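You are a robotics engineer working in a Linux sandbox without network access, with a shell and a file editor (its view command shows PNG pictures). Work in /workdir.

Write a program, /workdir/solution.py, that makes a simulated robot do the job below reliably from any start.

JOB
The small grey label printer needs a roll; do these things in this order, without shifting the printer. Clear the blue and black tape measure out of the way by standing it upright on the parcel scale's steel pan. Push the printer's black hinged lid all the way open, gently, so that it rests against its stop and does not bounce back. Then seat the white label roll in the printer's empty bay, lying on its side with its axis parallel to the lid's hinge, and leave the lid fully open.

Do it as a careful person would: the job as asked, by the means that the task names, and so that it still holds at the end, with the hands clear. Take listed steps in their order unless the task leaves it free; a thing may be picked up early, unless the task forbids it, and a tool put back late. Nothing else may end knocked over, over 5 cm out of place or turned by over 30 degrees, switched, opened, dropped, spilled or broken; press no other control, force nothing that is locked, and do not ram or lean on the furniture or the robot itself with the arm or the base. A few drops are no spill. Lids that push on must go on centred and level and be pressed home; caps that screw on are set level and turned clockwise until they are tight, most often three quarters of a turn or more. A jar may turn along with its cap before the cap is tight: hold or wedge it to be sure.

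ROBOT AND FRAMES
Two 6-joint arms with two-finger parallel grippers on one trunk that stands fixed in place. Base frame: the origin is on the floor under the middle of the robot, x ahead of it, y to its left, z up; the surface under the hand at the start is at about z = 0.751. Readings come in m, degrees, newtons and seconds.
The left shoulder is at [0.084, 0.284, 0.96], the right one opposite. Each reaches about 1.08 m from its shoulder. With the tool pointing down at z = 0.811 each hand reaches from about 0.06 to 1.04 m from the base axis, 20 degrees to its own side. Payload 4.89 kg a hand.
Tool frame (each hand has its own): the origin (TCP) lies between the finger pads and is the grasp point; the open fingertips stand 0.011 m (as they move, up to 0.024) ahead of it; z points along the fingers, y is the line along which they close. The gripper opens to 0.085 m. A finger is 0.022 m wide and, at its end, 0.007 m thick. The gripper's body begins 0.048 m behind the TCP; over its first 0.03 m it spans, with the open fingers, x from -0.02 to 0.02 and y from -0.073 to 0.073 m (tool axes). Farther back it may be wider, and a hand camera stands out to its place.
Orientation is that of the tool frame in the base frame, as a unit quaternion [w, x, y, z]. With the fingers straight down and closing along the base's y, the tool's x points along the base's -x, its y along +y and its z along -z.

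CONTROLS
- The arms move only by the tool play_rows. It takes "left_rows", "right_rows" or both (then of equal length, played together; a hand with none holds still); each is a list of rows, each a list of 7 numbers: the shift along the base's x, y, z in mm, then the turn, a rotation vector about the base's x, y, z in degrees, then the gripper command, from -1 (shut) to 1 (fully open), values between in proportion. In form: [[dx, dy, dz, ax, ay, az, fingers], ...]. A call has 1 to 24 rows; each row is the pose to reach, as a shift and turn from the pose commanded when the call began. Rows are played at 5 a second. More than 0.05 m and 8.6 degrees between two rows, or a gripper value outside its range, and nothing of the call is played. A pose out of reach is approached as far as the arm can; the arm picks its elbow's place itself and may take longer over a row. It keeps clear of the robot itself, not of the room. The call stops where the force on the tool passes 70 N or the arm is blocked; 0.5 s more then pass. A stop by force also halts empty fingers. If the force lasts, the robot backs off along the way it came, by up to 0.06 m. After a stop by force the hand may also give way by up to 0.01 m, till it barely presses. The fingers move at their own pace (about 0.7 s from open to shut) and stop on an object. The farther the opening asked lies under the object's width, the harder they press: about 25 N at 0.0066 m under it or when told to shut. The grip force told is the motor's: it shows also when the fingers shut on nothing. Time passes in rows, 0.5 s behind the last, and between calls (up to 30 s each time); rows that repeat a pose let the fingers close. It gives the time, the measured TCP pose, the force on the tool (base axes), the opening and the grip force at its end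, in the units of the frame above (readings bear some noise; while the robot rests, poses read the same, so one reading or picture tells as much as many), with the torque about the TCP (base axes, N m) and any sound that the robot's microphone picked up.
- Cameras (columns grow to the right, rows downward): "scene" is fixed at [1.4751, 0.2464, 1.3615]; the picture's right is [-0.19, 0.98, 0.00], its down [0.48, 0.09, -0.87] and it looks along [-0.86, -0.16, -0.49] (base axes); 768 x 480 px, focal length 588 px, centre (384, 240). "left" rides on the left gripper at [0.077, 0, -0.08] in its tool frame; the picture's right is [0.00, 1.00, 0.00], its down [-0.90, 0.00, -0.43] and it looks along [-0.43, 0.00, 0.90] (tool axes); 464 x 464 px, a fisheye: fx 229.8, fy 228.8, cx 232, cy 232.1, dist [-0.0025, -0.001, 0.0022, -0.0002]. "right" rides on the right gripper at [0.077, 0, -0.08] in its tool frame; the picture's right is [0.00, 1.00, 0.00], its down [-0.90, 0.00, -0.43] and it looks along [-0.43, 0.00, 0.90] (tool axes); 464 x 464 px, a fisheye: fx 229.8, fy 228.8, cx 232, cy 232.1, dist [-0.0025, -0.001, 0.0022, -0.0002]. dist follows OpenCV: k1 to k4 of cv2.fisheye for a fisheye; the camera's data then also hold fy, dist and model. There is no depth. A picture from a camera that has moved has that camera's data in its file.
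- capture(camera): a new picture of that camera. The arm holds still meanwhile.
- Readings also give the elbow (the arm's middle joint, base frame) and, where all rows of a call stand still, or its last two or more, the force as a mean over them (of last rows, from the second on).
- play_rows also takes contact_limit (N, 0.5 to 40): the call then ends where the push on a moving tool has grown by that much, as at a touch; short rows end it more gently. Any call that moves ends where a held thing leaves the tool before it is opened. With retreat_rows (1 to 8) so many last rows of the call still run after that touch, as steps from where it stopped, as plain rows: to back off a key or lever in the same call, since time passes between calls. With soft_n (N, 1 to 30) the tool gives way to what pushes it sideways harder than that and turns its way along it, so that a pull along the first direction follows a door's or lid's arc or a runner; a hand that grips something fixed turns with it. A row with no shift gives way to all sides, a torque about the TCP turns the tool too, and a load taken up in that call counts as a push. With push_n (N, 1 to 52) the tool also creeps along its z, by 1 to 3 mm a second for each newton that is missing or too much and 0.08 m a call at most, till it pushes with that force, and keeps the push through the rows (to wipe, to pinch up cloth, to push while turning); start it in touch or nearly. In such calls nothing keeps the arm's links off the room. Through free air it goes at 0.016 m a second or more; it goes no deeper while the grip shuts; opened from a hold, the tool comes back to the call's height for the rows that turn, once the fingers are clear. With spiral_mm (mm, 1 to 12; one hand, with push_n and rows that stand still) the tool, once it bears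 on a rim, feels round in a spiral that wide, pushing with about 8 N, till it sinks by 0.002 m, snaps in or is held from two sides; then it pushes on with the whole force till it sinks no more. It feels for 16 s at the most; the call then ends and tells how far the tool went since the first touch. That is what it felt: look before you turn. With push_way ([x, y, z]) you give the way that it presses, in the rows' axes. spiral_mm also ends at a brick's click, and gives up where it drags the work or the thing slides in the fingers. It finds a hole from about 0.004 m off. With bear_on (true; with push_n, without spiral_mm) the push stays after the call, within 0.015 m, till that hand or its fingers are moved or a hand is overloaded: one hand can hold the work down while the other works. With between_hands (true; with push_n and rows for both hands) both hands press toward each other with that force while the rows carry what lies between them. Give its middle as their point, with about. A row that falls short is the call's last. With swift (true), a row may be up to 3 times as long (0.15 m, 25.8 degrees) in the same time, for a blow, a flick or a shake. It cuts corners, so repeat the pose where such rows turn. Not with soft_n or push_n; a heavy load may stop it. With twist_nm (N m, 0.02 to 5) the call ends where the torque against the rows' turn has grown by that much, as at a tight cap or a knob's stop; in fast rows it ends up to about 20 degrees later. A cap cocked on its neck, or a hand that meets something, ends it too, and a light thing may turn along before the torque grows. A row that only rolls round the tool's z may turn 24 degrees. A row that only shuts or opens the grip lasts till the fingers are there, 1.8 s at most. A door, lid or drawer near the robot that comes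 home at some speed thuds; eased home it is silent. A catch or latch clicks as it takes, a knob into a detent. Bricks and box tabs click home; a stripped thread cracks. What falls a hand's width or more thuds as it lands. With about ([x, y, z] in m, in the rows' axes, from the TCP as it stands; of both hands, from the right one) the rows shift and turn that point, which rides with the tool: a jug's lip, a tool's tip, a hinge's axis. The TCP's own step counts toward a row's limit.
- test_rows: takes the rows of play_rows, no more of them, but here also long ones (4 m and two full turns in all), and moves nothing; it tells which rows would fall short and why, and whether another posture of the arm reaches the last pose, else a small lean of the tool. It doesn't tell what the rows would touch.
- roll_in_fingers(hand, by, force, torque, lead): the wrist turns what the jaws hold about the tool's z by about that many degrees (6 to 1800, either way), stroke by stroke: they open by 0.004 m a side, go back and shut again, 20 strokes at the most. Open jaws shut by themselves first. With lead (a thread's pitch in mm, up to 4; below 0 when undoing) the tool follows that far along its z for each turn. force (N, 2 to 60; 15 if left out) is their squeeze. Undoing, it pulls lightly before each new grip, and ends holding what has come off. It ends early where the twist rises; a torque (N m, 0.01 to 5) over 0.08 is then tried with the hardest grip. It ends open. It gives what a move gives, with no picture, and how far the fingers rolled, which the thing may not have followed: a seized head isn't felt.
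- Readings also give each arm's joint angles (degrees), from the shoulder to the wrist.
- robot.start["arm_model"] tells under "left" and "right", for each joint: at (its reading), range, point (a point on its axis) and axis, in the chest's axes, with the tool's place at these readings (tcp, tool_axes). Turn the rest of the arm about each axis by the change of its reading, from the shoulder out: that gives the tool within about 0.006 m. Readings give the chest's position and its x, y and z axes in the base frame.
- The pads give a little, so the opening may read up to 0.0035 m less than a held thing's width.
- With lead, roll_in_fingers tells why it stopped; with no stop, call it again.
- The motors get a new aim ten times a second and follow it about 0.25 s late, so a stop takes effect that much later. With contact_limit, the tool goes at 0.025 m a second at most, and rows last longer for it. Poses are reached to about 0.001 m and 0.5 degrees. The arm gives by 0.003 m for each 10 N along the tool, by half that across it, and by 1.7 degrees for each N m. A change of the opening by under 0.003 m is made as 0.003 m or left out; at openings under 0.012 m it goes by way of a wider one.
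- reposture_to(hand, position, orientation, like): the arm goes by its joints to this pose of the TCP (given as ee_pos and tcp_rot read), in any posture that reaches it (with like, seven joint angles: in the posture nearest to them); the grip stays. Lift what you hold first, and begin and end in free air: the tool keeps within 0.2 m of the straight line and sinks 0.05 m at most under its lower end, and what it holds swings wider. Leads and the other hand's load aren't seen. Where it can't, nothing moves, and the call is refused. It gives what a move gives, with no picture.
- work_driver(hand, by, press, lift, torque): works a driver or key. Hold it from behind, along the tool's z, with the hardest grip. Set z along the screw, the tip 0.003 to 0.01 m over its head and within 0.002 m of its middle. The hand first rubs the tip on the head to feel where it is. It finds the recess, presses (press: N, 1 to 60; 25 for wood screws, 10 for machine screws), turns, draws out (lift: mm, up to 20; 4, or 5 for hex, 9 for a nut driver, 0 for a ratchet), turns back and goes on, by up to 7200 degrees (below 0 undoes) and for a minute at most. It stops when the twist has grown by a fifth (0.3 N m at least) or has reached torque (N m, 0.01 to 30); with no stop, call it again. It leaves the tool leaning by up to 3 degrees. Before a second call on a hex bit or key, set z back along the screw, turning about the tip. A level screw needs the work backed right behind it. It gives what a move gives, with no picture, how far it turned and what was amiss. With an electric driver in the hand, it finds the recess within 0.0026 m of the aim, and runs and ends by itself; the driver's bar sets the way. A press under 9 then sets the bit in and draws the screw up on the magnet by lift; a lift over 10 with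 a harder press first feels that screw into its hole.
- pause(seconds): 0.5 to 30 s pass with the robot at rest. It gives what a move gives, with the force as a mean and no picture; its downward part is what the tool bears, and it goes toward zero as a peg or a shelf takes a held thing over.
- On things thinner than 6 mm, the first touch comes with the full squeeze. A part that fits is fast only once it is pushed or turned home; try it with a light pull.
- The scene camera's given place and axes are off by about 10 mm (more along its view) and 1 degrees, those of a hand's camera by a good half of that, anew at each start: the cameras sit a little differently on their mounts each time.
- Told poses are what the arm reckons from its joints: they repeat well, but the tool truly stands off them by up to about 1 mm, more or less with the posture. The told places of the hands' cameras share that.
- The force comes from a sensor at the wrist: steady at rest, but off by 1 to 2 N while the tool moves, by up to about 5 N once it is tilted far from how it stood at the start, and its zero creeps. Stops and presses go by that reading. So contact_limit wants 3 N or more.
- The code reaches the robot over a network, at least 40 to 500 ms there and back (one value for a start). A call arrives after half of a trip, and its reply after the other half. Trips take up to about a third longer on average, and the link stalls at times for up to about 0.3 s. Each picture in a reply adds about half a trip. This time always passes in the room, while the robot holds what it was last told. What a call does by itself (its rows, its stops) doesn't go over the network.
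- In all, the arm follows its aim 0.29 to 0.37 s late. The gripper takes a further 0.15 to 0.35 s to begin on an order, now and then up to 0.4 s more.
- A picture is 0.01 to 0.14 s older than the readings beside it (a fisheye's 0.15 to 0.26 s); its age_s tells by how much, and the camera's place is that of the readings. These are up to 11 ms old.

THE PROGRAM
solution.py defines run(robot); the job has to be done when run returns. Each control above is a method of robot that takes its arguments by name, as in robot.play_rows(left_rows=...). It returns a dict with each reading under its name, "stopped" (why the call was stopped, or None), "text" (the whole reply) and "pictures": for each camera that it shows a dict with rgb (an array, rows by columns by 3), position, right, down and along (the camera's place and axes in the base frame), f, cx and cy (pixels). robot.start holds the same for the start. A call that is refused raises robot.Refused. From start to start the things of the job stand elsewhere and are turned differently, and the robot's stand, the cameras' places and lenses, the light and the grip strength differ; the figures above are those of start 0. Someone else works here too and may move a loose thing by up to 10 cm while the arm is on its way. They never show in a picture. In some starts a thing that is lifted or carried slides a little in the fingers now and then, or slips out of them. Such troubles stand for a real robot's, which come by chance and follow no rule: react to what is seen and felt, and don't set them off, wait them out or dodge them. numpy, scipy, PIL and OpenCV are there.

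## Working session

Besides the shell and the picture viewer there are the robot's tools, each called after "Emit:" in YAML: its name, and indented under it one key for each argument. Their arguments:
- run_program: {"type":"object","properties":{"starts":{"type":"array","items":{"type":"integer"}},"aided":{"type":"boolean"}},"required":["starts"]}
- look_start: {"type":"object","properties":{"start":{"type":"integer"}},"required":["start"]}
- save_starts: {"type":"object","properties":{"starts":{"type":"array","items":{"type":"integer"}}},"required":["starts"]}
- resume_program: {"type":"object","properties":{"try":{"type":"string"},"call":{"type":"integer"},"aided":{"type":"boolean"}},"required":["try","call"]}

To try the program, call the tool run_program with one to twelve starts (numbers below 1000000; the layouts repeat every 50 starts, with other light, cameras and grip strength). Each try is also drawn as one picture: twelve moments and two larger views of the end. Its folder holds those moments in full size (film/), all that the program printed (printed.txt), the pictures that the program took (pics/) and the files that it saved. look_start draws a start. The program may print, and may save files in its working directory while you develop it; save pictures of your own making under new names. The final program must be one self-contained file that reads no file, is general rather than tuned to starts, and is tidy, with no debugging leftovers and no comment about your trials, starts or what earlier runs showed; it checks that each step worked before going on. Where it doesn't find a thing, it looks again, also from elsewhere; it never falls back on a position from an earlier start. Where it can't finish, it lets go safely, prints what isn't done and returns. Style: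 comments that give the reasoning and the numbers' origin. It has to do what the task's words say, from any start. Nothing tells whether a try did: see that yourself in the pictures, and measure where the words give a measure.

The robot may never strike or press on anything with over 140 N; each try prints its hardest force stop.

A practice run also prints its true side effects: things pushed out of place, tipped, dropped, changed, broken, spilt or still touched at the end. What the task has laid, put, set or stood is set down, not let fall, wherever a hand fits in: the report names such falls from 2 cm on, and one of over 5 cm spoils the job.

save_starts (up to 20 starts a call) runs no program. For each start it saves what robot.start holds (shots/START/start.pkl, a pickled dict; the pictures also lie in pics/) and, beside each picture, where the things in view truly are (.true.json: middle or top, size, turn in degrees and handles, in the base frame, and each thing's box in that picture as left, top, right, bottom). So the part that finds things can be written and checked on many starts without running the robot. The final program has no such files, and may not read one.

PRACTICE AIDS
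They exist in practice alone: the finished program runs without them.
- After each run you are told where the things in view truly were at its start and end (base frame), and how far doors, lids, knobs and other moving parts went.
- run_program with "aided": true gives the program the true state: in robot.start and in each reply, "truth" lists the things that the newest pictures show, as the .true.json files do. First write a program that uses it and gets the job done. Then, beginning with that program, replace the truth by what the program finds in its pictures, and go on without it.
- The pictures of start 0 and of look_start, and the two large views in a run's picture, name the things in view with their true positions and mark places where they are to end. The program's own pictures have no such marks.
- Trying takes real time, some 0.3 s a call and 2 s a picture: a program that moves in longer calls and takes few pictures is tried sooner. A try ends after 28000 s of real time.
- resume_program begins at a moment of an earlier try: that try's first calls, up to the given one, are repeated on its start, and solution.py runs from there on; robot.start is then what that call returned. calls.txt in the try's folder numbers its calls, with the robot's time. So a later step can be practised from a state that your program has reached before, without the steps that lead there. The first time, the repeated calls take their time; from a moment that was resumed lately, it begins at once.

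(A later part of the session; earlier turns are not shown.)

```bash
cd /workdir && cat mk.sh && wc -l src/*.py && cat src/a_head.py src/a_geom.py src/a_model.py src/b_see.py
```

```text
#!/bin/bash
# ./mk.sh -> dev build; ./mk.sh final -> final build
P="src/a_head.py src/a_geom.py src/a_model.py src/b_see.py src/b_printer.py src/b_things.py src/c_arm.py src/d_move.py src/e_plan.py src/f_job.py"
if [ "$1" = final ]; then cat $P | grep -v 'self\.note(' > solution.py; else cat $P src/z_dev.py $1 > solution.py; fi
python3 -m pyflakes solution.py 2>/dev/null || python3 -c "import ast;ast.parse(open('solution.py').read())"
   70 src/a_geom.py
    7 src/a_head.py
   57 src/a_model.py
  105 src/b_printer.py
  118 src/b_see.py
  193 src/b_things.py
   96 src/c_arm.py
  166 src/d_move.py
  139 src/e_plan.py
  388 src/f_job.py
  151 src/old_b_see.py
   14 src/x1.py
   28 src/x10.py
   19 src/x2.py
   25 src/x3.py
   22 src/x4.py
   18 src/x5.py
   41 src/x6.py
   11 src/x7.py
   12 src/x8.py
   33 src/x9.py
   42 src/x_common.py
   29 src/y1.py
   50 src/z_dev.py
 1834 total
"""Loads the label printer: the tape measure onto the scale, the lid open, the roll into the bay.

The printer is found by its two coloured keys and measured with a hand camera from several sides,
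which also shows how that camera sits. The nearer arm does all the work. Every step begins with a
look: if that shows it done, the next one follows; if not, it is tried from what is seen. So a
thing that was moved or has slipped out is simply found and taken again.
"""
import contextlib
import functools
import itertools

import cv2
import numpy as np
from scipy import ndimage, optimize
from scipy.spatial.transform import Rotation

X, Y, Z = np.eye(3)


# ---------------------------------------------------------------- geometry

def unit(v):
    return v / np.maximum(np.linalg.norm(v, axis=-1, keepdims=True), 1e-12)


def pose(rot=np.eye(3), at=(0, 0, 0)):
    out = np.eye(4)
    out[:3, :3], out[:3, 3] = rot, at
    return out


def shift(by):
    return pose(at=by)


def turn(axis, degrees):
    return pose(Rotation.from_rotvec(np.radians(degrees) * np.asarray(axis, float)).as_matrix())


def raised(by, place):
    return shift(by * Z) @ place


def about(point, rotation):
    return shift(point) @ rotation @ shift(-np.asarray(point))


def apply(frame, points):
    return np.asarray(points, float) @ frame[:3, :3].T + frame[:3, 3]


def inverse(frame):
    return np.linalg.inv(frame)


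def apart(a, b):
    return np.linalg.norm(a[:3, 3] - b[:3, 3])


def turn_between(a, b):
    """Rotation vector (degrees, base axes) that takes pose a's attitude to pose b's."""
    return Rotation.from_matrix(b[:3, :3] @ a[:3, :3].T).as_rotvec(degrees=True)


def line(a, b, step=0.04, step_turn=7.0):
    """Poses on the straight way from a (left out) to b."""
    by, rot = b[:3, 3] - a[:3, 3], turn_between(a, b)
    n = int(max(np.linalg.norm(by) / step, np.linalg.norm(rot) / step_turn)) + 1
    return [pose((turn(rot, k / n) @ a)[:3, :3], a[:3, 3] + by * k / n) for k in range(1, n + 1)]


def box_gap(points, frame, box):
    """Distance of points from a box (x0, x1, y0, y1, z0, z1) in that frame; below 0 inside."""
    local = (points - frame[:3, 3]) @ frame[:3, :3]
    out = np.maximum(np.array(box[0::2]) - local, local - np.array(box[1::2]))
    return np.linalg.norm(np.maximum(out, 0), axis=-1) + np.minimum(out.max(-1), 0)


# ---------------------------------------------------------------- the things and their sizes
# Sizes (m) are measured from hand camera pictures and by touch. The printer's frame has its origin
# in the middle of the hinge: u runs from the printer's front to the hinge, v along the hinge, z up.

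BENCH_Z = 0.751  # about, in the base frame; the survey finds the true height
HINGE_UP, PAN_UP = 0.118, 0.061  # over the bench
TOP_Z, TOP_FRONT, TOP_REAR, TOP_HALF = 0.0055, -0.21, -0.1225, 0.0847  # the white top before the lid
LID_HALF, LID_AJAR, LID_STOP = 0.0845, 1.3, 100.0
LID = (-0.1205, 0, -LID_HALF, LID_HALF, -0.005, 0.0045)
RIB_U, RIB_LENGTH, RIB_THICK = -0.1115, 0.06, 0.008  # the low grip on the lid
PAN = (-0.185, 0.185, -0.13, 0.13, -PAN_UP, 0)
SCALE = (-0.195, 0.195, -0.205, 0.135, -PAN_UP, 0)  # with the panel in front
TAPE_FOOT, TAPE_THICK, TAPE_LENGTH = 0.0335, 0.032, 0.068
ROLL_RADIUS, ROLL_HALF = 0.04, 0.05
ROLL_SEATED = shift((-0.066, 0, -0.059)) @ turn(Z, 90)  # in the bay's cradle
PRINTER = (-0.212, 0.005, -0.085, 0.085, -0.115, TOP_Z)
PRINTER_PARTS = PRINTER, (-0.19, -0.16, -0.06, 0.06, 0, 0.014), (-0.285, -0.21, -0.065, 0.065, -0.115, -0.085)  # with keys and tray
# The printer has its fixed place on the packing bench, so the rest of the bench is known from it.
FURNITURE = [
    ("lamp post", (-0.395, -0.36, 0.224, 2, -0.12, 1.5)),  # widened outward, so that no arm reaches round behind it
    ("lamp switch", (-0.433, -0.395, 0.209, 0.267, 0.232, 0.32)),
    ("shut carton", (0.06, 0.30, -0.635, -0.165, -0.118, 0.133)),
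    ("open carton", (-0.34, 0.03, -1.15, -0.56, -0.115, 0.235)),
    ("lamp boxes", (-0.45, -0.36, -1.1, -0.484, -0.118, 0.11)),
    ("socket", (-0.175, -0.065, 0.215, 0.31, -0.115, 0.02)),
    ("bench", (-0.78, 0.42, -2, 0.33, -0.2, -0.115))]


class Room:
    """What the arms have to keep clear of, and what loose things may rest on."""

    def __init__(self):
        self.bench = None  # the printer's frame as first found; it stays if the printer is nudged
        self.printer = None
        self.pan = None
        self.things = {}  # name: (frame, box)

    def swing_lid(self, angle):
        self.things["lid"] = self.printer @ turn(Y, angle if angle > 10 else 0), (*LID[:5], 0.015)  # with its rib

    def obstacles(self):
        if self.bench is None:
            return [("anything on the bench", np.eye(4), (0.2, 2, -2, 2, 0, 1.11))]
        return ([(name, self.bench, box) for name, box in FURNITURE] + [("printer", self.printer, box) for box in PRINTER_PARTS]
                + [(name, *thing) for name, thing in self.things.items()])

    def clearance(self, points):
        return np.min([box_gap(points, frame, box) for _, frame, box in self.obstacles()], 0)

    def floor(self, points):
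        """The height of the top that lies under each point."""
        height = np.full(points.shape[:-1], self.bench[2, 3] - HINGE_UP)
        for frame, box in ((self.pan, PAN), (self.printer, PRINTER)):
            if frame is not None:
                height = np.where(box_gap(points, frame, (*box[:4], -9, 9)) < 0, frame[2, 3] + box[5], height)
        return height

# ---------------------------------------------------------------- pictures

class Quirks:
    """What is learnt about a camera on the way."""

    def __init__(self):
        self.mount = np.zeros(6)  # how it sits off its told place: turn and shift, in its own axes
        self.white = np.ones(3)  # the colour that it gives to white


class View:
    """A picture with its camera."""

    def __init__(self, picture, quirks):
        self.quirks = quirks
        self.rgb = np.asarray(picture["rgb"], np.float32)
        self.smooth = cv2.GaussianBlur(self.rgb, (0, 0), 0.8)
        axes = np.array([picture[k] for k in ("right", "down", "along")]).T
        self.told = pose(Rotation.from_matrix(axes).as_matrix(), picture["position"])
        self.focal = np.array([picture["f"], picture.get("fy", picture["f"])])
        self.centre = np.array([picture["cx"], picture["cy"]]) - 0.5
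        self.dist = picture["dist"] if picture.get("model") == "fisheye" else None

    @property
    def camera(self):
        mount = self.quirks.mount
        return self.told @ pose(Rotation.from_rotvec(mount[:3]).as_matrix(), mount[3:])

    @property
    def eye(self):
        return self.camera[:3, 3]

    def _stretch(self, angle):
        return 1 + sum(k * angle ** (2 * n + 2) for n, k in enumerate(self.dist))

    def project(self, points):
        camera = self.camera
        local = (points - camera[:3, 3]) @ camera[:3, :3]
        if self.dist is None:
            scale = 1 / np.maximum(local[..., 2:], 1e-3)
        else:
            off = np.linalg.norm(local[..., :2], axis=-1, keepdims=True) + 1e-12
            angle = np.arctan2(off, local[..., 2:])
            scale = angle * self._stretch(angle) / off
        return self.centre + self.focal * scale * local[..., :2]

    def rays(self, pixels):
        flat = (np.asarray(pixels, float) - self.centre) / self.focal
        off = np.linalg.norm(flat, axis=-1, keepdims=True) + 1e-12
        angle = np.arctan(off) if self.dist is None else off / self._stretch(off / self._stretch(off))
        return np.concatenate([flat / off * np.sin(angle), np.cos(angle)], -1) @ self.camera[:3, :3].T

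    def on_level(self, pixels, height):
        """Where the pixels' rays meet the level plane at that height."""
        rays, eye = self.rays(pixels), self.eye
        return eye + rays * (height - eye[2]) / np.minimum(rays[..., 2:], -1e-3)

    def inside(self, pixels):
        """Whether the pixels show the room, and neither the lens's rim nor the gripper."""
        rows, columns = self.rgb.shape[:2]
        ok = (pixels > 1).all(-1) & (pixels < (columns - 2, rows - 2)).all(-1)
        if self.dist is None:
            return ok
        across, down = np.moveaxis((pixels - self.centre) / self.focal, -1, 0)
        gripper = down > np.where(abs(across) > 0.3, 0.17, 0.63)  # the open fingers, and the palm between them
        return ok & ~gripper & (np.hypot(across, down) < 1.03)

    def sample(self, pixels, image=None):
        image = self.smooth if image is None else image
        at = np.moveaxis(pixels[..., ::-1], -1, 0)
        if image.ndim == 2:
            return ndimage.map_coordinates(image, at, order=1, mode="nearest")
        return np.stack([self.sample(pixels, image[..., k]) for k in range(image.shape[2])], -1)

    def colour(self, points):
        return self.sample(self.project(points))

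    def tint(self, channel):
        """How far that colour channel stands over the other two, as a share of it."""
        others = np.delete(self.smooth, channel, -1).max(-1)
        return (self.smooth[..., channel] - others) / (self.smooth[..., channel] + 15)


def blobs(mask, least):
    """The middles and areas (pixels) of the convex hulls of the mask's patches."""
    found = []
    for outline in cv2.findContours(mask.astype(np.uint8), cv2.RETR_LIST, cv2.CHAIN_APPROX_NONE)[0]:
        m = cv2.moments(cv2.convexHull(outline))
        if m["m00"] >= least and cv2.contourArea(outline, oriented=True) <= 0:  # not a hole
            found.append((np.array([m["m10"], m["m01"]]) / m["m00"], m["m00"]))
    return found


def grid(xs, ys, z):
    return np.array([(x, y, z) for x in xs for y in ys])


def find_edge(view, image, points, darkward, reach):
    """Near each of a row of points: the pixel where the image falls most steeply, going darkward.

    Also tells which of them are sure, and the image's level on the bright side.
    """
    pixels = view.project(points)
    normal = unit(np.gradient(pixels, axis=0)[:, ::-1] * (1, -1))
    normal *= np.sign(((view.project(points + 0.001 * darkward) - pixels) * normal).sum(-1, keepdims=True))
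    offsets = np.arange(-reach - 1, reach + 1.01, 0.25)
    track = pixels[:, None] + offsets[:, None] * normal[:, None]
    level = view.sample(track, image)
    fall = -4 * ndimage.gaussian_filter1d(level, 2.5, axis=1, order=1, mode="nearest")
    peak = fall.argmax(1)
    sure = (fall.max(1) > 0.035 * level[:, 0] + 1) & (abs(offsets[peak]) < reach) & view.inside(track).all(1)
    return track[np.arange(len(peak)), peak], sure, level[:, 0]


def line_misses(view, ends, pixels):
    """By how many pixels these lie off the straight line through the two points."""
    return view.rays(pixels) @ unit(np.cross(*(ends - view.eye))) * view.focal[0]
```

```bash
cd /workdir && cat src/b_printer.py
```

```text
# ---------------------------------------------------------------- finding the printer

MOUNT_SPREAD = np.array([0.008] * 3 + [0.005] * 3)  # how far off a hand camera may sit (rad, m)
KEYS = np.array([(-0.175, -0.045, 0.0095), (-0.175, 0.045, 0.009)])  # the red switch, the green button
SCALE_KEYS = np.array([(0.062, -0.164, -0.0095), (0.127, -0.164, -0.011)])  # tare, the switch; from the pan's middle


def key_blobs(view):
    return blobs(view.tint(0) > 0.27, 3), blobs(view.tint(1) > 0.085, 3)


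def spot_keys(view, found, keys, height, pale, dark):
    """The frame, at that height, of a machine known by two coloured keys, and its merit (0 if not seen).

    Of all pairs of blobs that lie the right distance apart, that one counts which has the pale
    and the dark points where they belong.
    """
    places = [[view.on_level(c, height + key[2]) for c, _ in some] for some, key in zip(found, keys)]
    best = None, 0
    for a, b in itertools.product(*places):
        ratio = complex(*(b - a)[:2]) / complex(*(keys[1] - keys[0])[:2])
        if abs(abs(ratio) - 1) > 0.155:
            continue
        frame = shift((a + b) / 2) @ turn(Z, np.angle(ratio, deg=True)) @ shift(-keys.mean(0))
        light, shade = (view.colour(apply(frame, p)) for p in (pale, dark))
        level = np.percentile(light.min(-1), 75)
        merit = min(np.mean((light.min(-1) > 0.72 * light.max(-1)) & (light.min(-1) > max(0.75 * level, 50))),
                    np.mean(shade.mean(-1) < 0.7 * level))
        if merit > max(best[1], 0.55):
            best = frame, merit
    return best


def spot_printer(view, height=BENCH_Z + HINGE_UP):
    """A red and a green key on a white top before a dark lid."""
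    top = np.r_[grid((-0.145, -0.135), np.linspace(-0.065, 0.065, 7), TOP_Z), grid((-0.19, -0.175, -0.16), (-0.012, 0, 0.012), TOP_Z)]
    lid = grid((-0.10, -0.07, -0.04), (-0.06, -0.03, 0, 0.03, 0.06), TOP_Z)
    return spot_keys(view, key_blobs(view), KEYS, height, top, lid)


def spot_pan(view, height):
    """A yellow and a red key in line with a pale display, on the dark panel before the pan."""
    red, green, blue = np.moveaxis(view.smooth, -1, 0)
    yellow = (green - blue > 0.33 * (green + 15)) & (abs(red - green) < 0.2 * green) & (green > 70)
    display = grid((-0.066, -0.058, 0.010, 0.017), (-0.171, -0.164, -0.157), -0.012)
    panel = grid((-0.088, 0.037, 0.095), (-0.182, -0.176, -0.15), -0.012)
    return spot_keys(view, (blobs(yellow, 15), key_blobs(view)[0]), SCALE_KEYS, height, display, panel)


def printer_marks(view, frame, slack):
    """What a view shows of the printer within slack (m) of that frame: its keys and its white top's edges."""
    scale = view.focal[0] / np.linalg.norm(apply(frame, KEYS.mean(0)) - view.eye)
    keys = []
    for key, found in zip(KEYS, key_blobs(view)):
        at = view.project(apply(frame, key))
        near = [(area, c) for c, area in found if np.linalg.norm(c - at) < scale * (slack + 0.004) + 1]
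        if near and view.inside(at + 0.018 * scale * unit(at - view.centre)):
            keys.append((key, max(near, key=lambda n: n[0])[1]))
    corners = np.array([(TOP_FRONT, -TOP_HALF, TOP_Z), (TOP_REAR, -TOP_HALF, TOP_Z), (TOP_REAR, TOP_HALF, TOP_Z), (TOP_FRONT, TOP_HALF, TOP_Z)])
    edges = []
    if slack < 0.01:
        for a, b in zip(corners, np.roll(corners, -1, 0)):
            points = apply(frame, np.linspace(a, b, 16)[1:-1])
            outward = frame[:3, :3] @ np.cross(unit(b - a), Z)
            pixels, sure, bright = find_edge(view, view.smooth.min(-1), points, outward, max(slack * scale, 2.5))
            sure &= bright > 0.7 * np.percentile(bright, 80)  # not where something hides the white
            if sure.sum() > 3:
                edges.append((a, b, pixels[sure]))
    return keys, edges


def printer_misses(view, frame, marks):
    """By how many pixels the marks miss a printer that stands in that frame."""
    keys, edges = marks
    out = [1.5 * (view.project(apply(frame, key)) - pixel) for key, pixel in keys]
    out += [line_misses(view, apply(frame, [a, b]), pixels) for a, b, pixels in edges]
    return np.concatenate(out) if out else np.zeros(0)


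def fit_printer(views, frame, free):
    """Refines the printer's frame, looking for its marks ever nearer to where they are due.

    free picks what may change, of: the camera's mount (0 to 5; changed in place), the printer's
    height (6), place (7, 8) and turn (9). Also tells how many marks then fit to within a pixel.
    """
    mount = views[0].quirks.mount
    first = np.r_[mount, np.zeros(4)]

    def moved(values):
        state = first.copy()
        state[free] = values
        mount[:] = state[:6]
        return frame @ shift(state[[7, 8, 6]]) @ turn(Z, 100 * state[9])

    def misses(values, marks):
        trial = moved(values)
        return np.concatenate([printer_misses(v, trial, m) for v, m in zip(views, marks)] + [0.5 * mount / MOUNT_SPREAD])

    values = first[free]
    for slack, loss in ((0.02, "soft_l1"), (0.005, "cauchy"), (0.002, "cauchy")):
        marks = [printer_marks(view, moved(values), slack) for view in views]
        values = values + optimize.least_squares(lambda change: misses(values + change, marks), 0 * values,
                                                 loss=loss, f_scale=0.8, x_scale=0.004, max_nfev=40).x
    return moved(values), np.sum(abs(misses(values, marks)[:-6]) < 1)
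```

```bash
cd /workdir && cat src/b_things.py
```

```text
# ---------------------------------------------------------------- finding the loose things and the lid

ROUND = np.radians(np.arange(0, 360, 15))
# Stages of a search: how many tries, and how far they scatter (m, degrees).
ROUGH = (500, 0.016, 180), (150, 0.008, 14), (150, 0.005, 9), (150, 0.003, 5)
TUMBLED = (5000, 0.014, 100), (2000, 0.008, 25), (1500, 0.005, 15), (1000, 0.004, 10), (500, 0.003, 7)
TWIN = (100, 0.002, 8), (100, 0.002, 6), (100, 0.0015, 4)
FINE = (150, 0.004, 7), (150, 0.003, 5), (150, 0.002, 3), (150, 0.0012, 2), (150, 0.0007, 1.2), (150, 0.0004, 0.7)


def placed(frames, points):
    """The points in each of many frames."""
    return points @ frames[:, :3, :3].transpose(0, 2, 1) + frames[:, None, :3, 3]


def corners(box):
    return np.array(list(itertools.product(box[0:2], box[2:4], box[4:6])))


def outline_contrast(view, image, bodies, margin):
    """For each convex body (given by its corners): by what share the image is brighter a margin (m)
    inside its outline than as far outside. What is out of sight counts as no contrast."""
    rays = bodies - view.eye
    middle = rays.mean(1, keepdims=True)
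    ahead, distance = unit(middle), np.linalg.norm(middle, axis=-1, keepdims=True)
    rays = rays * distance / np.maximum((rays * ahead).sum(-1, keepdims=True), 0.01)
    right = unit(np.cross(view.camera[:3, 1], ahead))
    ways = np.cos(ROUND)[:, None] * right + np.sin(ROUND)[:, None] * np.cross(ahead, right)
    hull = np.take_along_axis(rays, (ways @ rays.transpose(0, 2, 1)).argmax(-1)[..., None], 1)
    sides = np.roll(hull, -1, 1) - hull
    points = view.eye + hull + np.linspace(0.1, 0.9, 4)[:, None, None, None] * sides
    outward = unit(np.cross(sides, ahead)) * np.maximum(margin, 1.5 * distance / view.focal[0])  # edges are 3 pixels soft
    pixels = view.project(np.array([points - outward, points + outward]))
    inner, outer = view.sample(pixels, image)
    contrast = (inner - outer) / (np.maximum(inner, outer) + 40) * view.inside(pixels[1])
    return np.average(contrast.mean(0), 1, np.linalg.norm(sides, axis=-1))


def lid_angle(view, printer):
    """The angle at which the lid's outline is darkest against its surroundings, and its face nowhere white."""
    angles = np.arange(0, LID_STOP + 6, 0.5)
    frames = np.array([printer @ turn(Y, angle) for angle in angles])
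    face = view.colour(placed(frames, grid(np.linspace(-0.11, -0.01, 9), np.linspace(-0.078, 0.078, 13), 0))).min(-1)
    white = np.median(view.colour(apply(printer, grid([-0.14], np.linspace(-0.06, 0.06, 7), TOP_Z))))
    contrast = outline_contrast(view, view.smooth.max(-1), placed(frames, corners(LID)), 0.003)
    return angles[np.argmin(contrast + 0.5 * np.mean(face > 0.55 * white, 1))]


class Thing:
    """A loose thing, found by trying out frames for its model in the pictures.

    Each kind tells which pixels have its colour, rates frames against each other, and gives a
    frame its merit, where 1 is just good enough. floor tells the height of what lies under a
    point; without it the thing may hang or lean in any way.
    """

    def refine(self, views, frames, stages, floor=None):
        """Shifts and turns one frame or several at random, ever less, going on from the best tries each time."""
        dice = np.random.default_rng(0)
        frames = frames.reshape(-1, 4, 4)
        for count, spread, swing in stages:
            tries = frames[np.arange(count) % len(frames)]
            shifts, turns = dice.normal(size=(2, count, 3)) * (np.arange(count) >= len(frames))[:, None]
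            tries[:, :3, 3] += spread * shifts
            tries[:, :3, :3] = Rotation.from_rotvec(swing * turns * (Z if floor else 1), degrees=True).as_matrix() @ tries[:, :3, :3]
            if floor:
                tries[:, 2, 3] = floor(tries[:, :3, 3]) + self.height(frames[0])
            frames = tries[np.argsort(-sum(self.rate(view, tries, spread) for view in views))[:6 + count // 70]]
        return frames[0]

    @classmethod
    def height(cls, frame):
        """Of its middle over what it rests on."""
        return abs(frame[2, :3]) @ cls.box[1::2]

    def seeds(self, views, floor, around, within):
        """Points in space at which all views show a patch of its colour and of about its size."""
        steps = np.arange(-within - 0.06, within + 0.06, 0.004)
        points = np.stack(np.meshgrid(steps, steps, [0.04] if len(views) == 1 else np.arange(0.03, 0.14, 0.015)), -1)
        near = np.linalg.norm(points[..., :2], axis=-1) < within
        points[..., :2] += around[:2]
        points[..., 2] += floor(points)
        patch = np.inf
        for view in views:
            pixels = view.project(points)
            plan = view.sample(pixels, self.colour(view)) * view.inside(pixels)
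            patch = np.minimum(patch, ndimage.gaussian_filter(plan, (4, 4, 0)) - ndimage.gaussian_filter(plan, (12, 12, 0)))
        peaks = (patch == ndimage.maximum_filter(patch, (15, 15, 5))) & (patch > max(1e-3, 0.1 * patch[near].max())) & near
        return points[peaks][np.argsort(-patch[peaks])[:6 // len(views)]]

    def spot(self, views, floor, around, within):
        """Its frame, if the views show it no farther than that from a point; else None."""
        seeds = self.seeds(views, floor, around, within)

        def merit(frame):
            merits = [self.merit(view, frame) for view in views]
            return min(np.mean(merits), 1.6 * min(merits))

        def rating(frame):
            return sum(self.rate(view, frame[None], 0.002)[0] for view in views)

        frames = [self.refine(views, shift(seed) @ rest, ROUGH, floor) for seed in seeds for rest in self.rests]
        frames = [self.refine(views, frame, FINE, floor) for frame in sorted(frames, key=merit)[-3:]]
        if len(views) == 1:
            return max((f for f in frames if merit(f) >= 0.8), key=merit, default=None)
        found = [(rating(f), f) for f in frames]
        for seed in seeds:
            leaning = self.refine(views, shift(seed), TUMBLED)
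            leaning = self.refine(views, max((self.refine(views, leaning @ twin, TWIN) for twin in self.twins), key=rating), FINE)
            found.append((0.85 * rating(leaning), leaning))  # free to move in more ways, it has to fit clearly better
        return max((f for f in found if merit(f[1]) >= 1), key=lambda f: f[0], default=(0, None))[1]


class Tape(Thing):
    """Its frame has x along its length toward the hook, y through its faces and z up from its foot.

    The black case is 66 mm round above and square below. Each face bears a blue disc of 54 mm, one
    with a black label, one with a steel clip; a blue slider sits on the rim.
    """

    name, radius = "tape measure", 0.047
    box = (-0.036, 0.036, -0.017, 0.017, -TAPE_FOOT, TAPE_FOOT)
    rests = np.eye(4), turn(X, 90), turn(X, -90), turn(Y, 90), turn(Y, -90)
    twins = [about((-0.0025, 0, 0), turn(Y, pitch) @ turn(Z, flip)) for pitch in range(0, 360, 30) for flip in (0, 180)]
    case = np.array([(0.033 * np.cos(a) - 0.0025, y, 0.033 * np.sin(a)) for y in (-0.016, 0.016) for a in ROUND[:13]]
                    + [(x, y, -0.032) for y in (-0.016, 0.016) for x in (-0.034, 0.032)])

    def __init__(self):
        step, skin = 0.0045, []  # patches: place, normal times area, and whether blue or black
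        for x, z, side in itertools.product(*[step * np.arange(-7, 8)] * 2, (-1, 1)):
            label = side < 0 and abs(x) < 0.0195 and abs(z) < 0.0115
            clip = side > 0 and abs(x) < 0.01 and z < 0.02
            if np.hypot(x, z) < 0.033:
                skin.append((x, 0.017 * side, z, *(side * step ** 2 * Y), np.hypot(x, z) < 0.0272 and not (label or clip)))
        for angle, y in itertools.product(range(-176, 180, 8), step * np.arange(-2.5, 3)):
            out, slider = apply(turn(Y, angle), Z), 30 < angle < 57 and abs(y) < 0.008
            skin.append((*((0.036 if slider else 0.033) * out + y * Y), *(step ** 2 * out), slider))
        for angle, side in itertools.product(range(0, 360, 10), (-1, 1)):  # the discs' bevels show even edge-on
            out = apply(turn(Y, angle), Z)
            skin.append((*(0.026 * out + 0.017 * side * Y), *(step ** 2 * (0.3 * out + 0.6 * side * Y)), True))
        skin = np.array(skin)
        self.points, self.normals, self.blue = skin[:, :3] - 0.0025 * X, skin[:, 3:6], skin[:, 6] > 0

    @staticmethod
    @functools.lru_cache(maxsize=4)
    def colour(view):
        """How surely each pixel is its blue: the measure is about 0.3 there, and under 0.1 on grey and on the cyan mat."""
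        red, green, blue = np.moveaxis(view.smooth / view.quirks.white, -1, 0)
        return np.interp((blue - green - 0.3 * abs(green - red)) / (blue + 15), (0.11, 0.22), (0, 1))

    def areas(self, view, frames):
        """Pixels that should be blue and are; that should be blue; and that should be black but are blue."""
        points = placed(frames, self.points)
        sight, pixels = view.eye - points, view.project(points)
        facing = (self.normals @ frames[:, :3, :3].transpose(0, 2, 1) * sight).sum(-1)
        area = np.maximum(facing, 0) * view.focal[0] ** 2 / np.linalg.norm(sight, axis=-1) ** 3 * view.inside(pixels)
        blue = area * view.sample(pixels, self.colour(view))
        return blue[:, self.blue].sum(1), area[:, self.blue].sum(1), blue[:, ~self.blue].sum(1)

    def darkness(self, view, frames, margin):
        return -outline_contrast(view, view.smooth[..., 1], placed(frames, self.case), margin)

    def rate(self, view, frames, spread):
        right, due, wrong = self.areas(view, frames)
        unit_area = 0.0005 * (view.focal[0] / np.linalg.norm(frames[0, :3, 3] - view.eye)) ** 2
        return (2 * right - 0.7 * due - 0.5 * wrong) / unit_area + 2 * self.darkness(view, frames, spread)

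    def merit(self, view, frame):
        right, due, wrong = self.areas(view, frame[None])
        return float(((right - 0.5 * wrong) / (due + 20) + self.darkness(view, frame[None], 0.002))[0]) / 0.5


class Roll(Thing):
    """Its frame has x along its axis."""

    name, radius = "roll", 0.064
    box = (-ROLL_HALF, ROLL_HALF, -ROLL_RADIUS, ROLL_RADIUS, -ROLL_RADIUS, ROLL_RADIUS)
    rests = np.eye(4), turn(Y, 90)
    twins = np.eye(4), turn(Y, 90), turn(Z, 90)
    rims = np.array([(x, ROLL_RADIUS * np.cos(a), ROLL_RADIUS * np.sin(a)) for x in (-ROLL_HALF, ROLL_HALF) for a in ROUND])

    @staticmethod
    @functools.lru_cache(maxsize=4)
    def colour(view):
        return view.smooth.min(-1)

    def rate(self, view, frames, spread):
        return outline_contrast(view, self.colour(view), placed(frames, self.rims), spread)

    def merit(self, view, frame):
        return float(self.rate(view, frame[None], 0.002)[0]) / 0.3
```

```bash
cd /workdir && cat src/e_plan.py
```

```text
# ---------------------------------------------------------------- ways to take hold
# Each generator yields (dislike, poses, note). The dislike is counted against the room, in metres,
# that the poses leave round the arm; the note tells the caller what was chosen.

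DOWN = turn(Y, 180)  # fingers down, closing along y
HAND_EYE = (0.077, 0, -0.08)
FINGERTIP_HALF = 0.011
FULCRUM = RIB_U - 0.0175  # safely on the white top, with the finger still beside the rib
ROCKS = 14, 20  # degrees of rocking over it: these lift the rib by 4 and 6 mm, and the catch lets go at 3
# The bay is too narrow for the gripper's links, so the roll has to settle the last 46 mm into its
# cradle by itself. Holding it by the very fingertips keeps that as short as can be.
ROLL_PAST, ROLL_RELEASE = 0.015, (-0.062, 0, -0.0023)


def tip(opening):
    """How far the fingertips stand ahead of the TCP: they swing on links 57 mm long."""
    return np.sqrt(0.0571 ** 2 - (opening / 2 - 0.005) ** 2) - 0.0325


def slant(tool):
    """0 with the fingers straight down, 1 with them level."""
    return 1 + tool[2, 2]


def viewpoints(target, distance, earlier):
    """Poses from which the hand camera sees the target clear of the fingers: the more upright,
    and the less like the earlier poses, the better."""
    def traits(look):
        return np.r_[0.3 * look[:3, 0], 0.6 * look[:3, 2], 1.2 * unit(apply(look, HAND_EYE) - target)]

    known = [traits(look) for look in earlier]
    leans = [np.eye(4)] + [turn(apply(turn(Z, way), X), lean) for lean in (12, 24, 36) for way in range(0, 360, 30)]
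    for lean, yaw in itertools.product(leans, range(0, 360, 30)):
        look = shift(target) @ lean @ turn(Z, yaw) @ DOWN @ shift((0.25 * distance - 0.06, 0, -distance))
        new = np.linalg.norm(traits(look) - known, axis=1).min() if known else 0
        yield 0.05 * slant(look) - 0.04 * min(new, 1.2), [look], None


def tape_grasps(tape):
    """By its two flat faces, the hand leaning freely in their plane; where that fails, by its ends.

    A tilt out of that plane, which only long reaches need, tips it over its foot's edge into
    line with the pads. The note is the hold: the tool's pose in its frame, and the width.
    """
    for flip, lean in itertools.product((0, 180), range(-180, 180, 5)):
        hold = turn(Y, lean) @ shift(0.008 * Z) @ turn(Z, flip) @ DOWN
        for tilt in range(-18, 19, 3) if tape[2, 2] > 0.99 and abs(lean) <= 40 else [0]:
            grasp = tape @ about((0, -0.014 * np.sign(tilt), 0.008 - TAPE_FOOT), turn(X, tilt)) @ hold
            eased = about(grasp[:3, 3], turn(tape[:3, 0], 5 * np.sign(tilt))) @ grasp
            yield 0.001 * abs(tilt) + 0.02 * slant(grasp), [eased @ shift(-0.055 * Z), grasp, raised(0.025, eased)], (hold, TAPE_THICK)
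        hold = shift((-0.001, 0, -0.005)) @ turn(X, lean) @ shift(0.009 * Z) @ turn(Z, flip + 90) @ DOWN
        grasp = tape @ hold
        yield 0.1 + 0.02 * slant(grasp), [grasp @ shift(-0.055 * Z), grasp, raised(0.025, grasp)], (hold, TAPE_LENGTH)


def tape_placings(room, hold, rests=Tape.rests[:1]):
    """Anywhere well inside the pan, the nearer its middle the better, facing any way.

    If it is laid on a side there, its top should face the robot, for the next hold to stand it up.
    """
    for rest, yaw in itertools.product(rests, range(0, 360, 20)):
        middle = room.pan @ turn(Z, yaw) @ shift(Tape.height(rest) * Z) @ rest
        for x, y in itertools.product(np.linspace(-0.09, 0.09, 5), np.linspace(-0.05, 0.05, 3)):
            tape = shift(room.pan[:3, :2] @ (x, y)) @ middle
            down = tape @ hold
            if slant(down) < 0.85:
                yield 0.1 * np.hypot(x, y) + 0.02 * slant(down) + 0.05 * tape[0, 2], [raised(0.03, down), down, down @ shift(-0.07 * Z)], tape


def tape_stopovers(room, hold):
    return tape_placings(room, hold, Tape.rests[1:])


def roll_grasps(roll):
    """Across the roll, the fingertips just past its middle."""
    for end, lean, spin in itertools.product((0, 180), range(-84, 85, 6), range(0, 360, 10)):
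        hold = turn(Y, lean) @ DOWN @ shift((ROLL_PAST - tip(2 * ROLL_RADIUS)) * Z)
        grasp = roll @ turn(Z, end) @ turn(X, spin) @ hold
        if slant(grasp) < 0.6:
            yield 0.06 * slant(grasp) + 0.0006 * abs(lean), [grasp @ shift(-0.07 * Z), grasp, raised(0.03, grasp)], (hold, 2 * ROLL_RADIUS)


def roll_placings(room, hold):
    """As deep into the bay as the gripper fits. The hand leans to the front, away from the open lid."""
    for way in (90, -90) if slant(hold) < 0.05 else ():
        seat = room.printer @ shift(ROLL_RELEASE) @ turn(Y, -13) @ turn(Z, way) @ hold
        above = shift(-0.012 * room.printer[:3, 0]) @ raised(0.09, seat)
        yield 0, [above, seat, above], room.printer @ ROLL_SEATED


def roll_stopovers(room, hold):
    """On its side on the free mat before the printer and the scale."""
    for v, yaw in itertools.product((-0.3, -0.2, -0.1), range(0, 360, 20)):
        roll = room.bench @ shift((-0.55, v, ROLL_RADIUS - HINGE_UP)) @ turn(Z, yaw)
        down = roll @ hold
        yield 0.06 * slant(down), [raised(0.035, down), down, down @ shift(-0.08 * Z)], roll


def rocked(printer, pinch, angle):
    return printer @ about((FULCRUM, 0, TOP_Z + 0.009), turn(Y, -angle)) @ inverse(printer) @ pinch


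def rib_levers(printer):
    """The rib pinched by its ends, one fingertip's front corner resting on the white top before the lid.

    Rocking over that corner prises the lid up against the printer's own body. A plain pull would
    lift the printer where the catch holds more than the printer's 14 N.
    """
    stances = (8, 4, 0), (8, 8, 0), (8, 12, 0), (8, 15, 0), (8, 18, 0.5), (10, 21, 1), (12, 24, 1), (14, 27, 1)
    for side, (yaw, tilt, lean) in itertools.product((1, -1), stances):
        attitude = turn(X, side * lean) @ turn(Z, side * yaw) @ turn(Y, -tilt) @ DOWN
        corner = apply(attitude, (FINGERTIP_HALF, side * 0.032, tip(RIB_LENGTH) + 0.001))
        u = FULCRUM - corner[0]
        for flip in (0, 180):
            pinch = printer @ shift((u, side * (u - RIB_U) * np.tan(np.radians(yaw)), TOP_Z - corner[2])) @ attitude @ turn(Z, flip)
            far = rocked(printer, pinch, ROCKS[-1])
            yield 0.0008 * abs(tilt - 12) + 0.004 * (yaw - 8), [raised(0.025, pinch), pinch, far, raised(0.025, far)], None


def lid_hook(printer, side, flip, low, high, angle, inward):
    """The open gripper astride the lid's side, a corner of the lower fingertip under the lid and so
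    far in from its edge. As the lid rises the hand swings round to its front, and rolls to lay the
    finger flat against the lid and to keep the upper finger off it."""
    yaw, lean = (np.interp(angle, (45, 90), ends) for ends in zip(low, high))
    roll = np.interp(angle, (10, 40, 90), (35, 0, -20))
    attitude = turn(Z, -side * yaw) @ turn(X, side * lean) @ turn(Z, side * roll) @ DOWN
    corner = np.array([FINGERTIP_HALF, -side * JAW / 2, tip(JAW)])
    at = apply(turn(Y, angle), (-0.110, side * (inward - LID_HALF), -TOP_Z))
    return printer @ shift(at) @ attitude @ shift(-corner) @ turn(Z, flip)


def lid_sweeps(printer):
    """From either side; the more squarely from the side, the deeper the corner gets into the gap."""
    for side, flip, yaw, high in itertools.product((1, -1), (0, 180), range(45, 71, 5), ((60, 45), (75, 50), (82, 58), (85, 66))):
        hook = functools.partial(lid_hook, printer, side, flip, (yaw, 48), high)
        poses = [raised(0.035, hook(0, -0.012)), hook(0, 0), hook(50, 0.005), hook(103, 0.012), hook(95, 0.012) @ shift(-0.05 * Z)]
        yield 0.0005 * yaw + 0.0002 * abs(high[0] - 75), poses, hook
```

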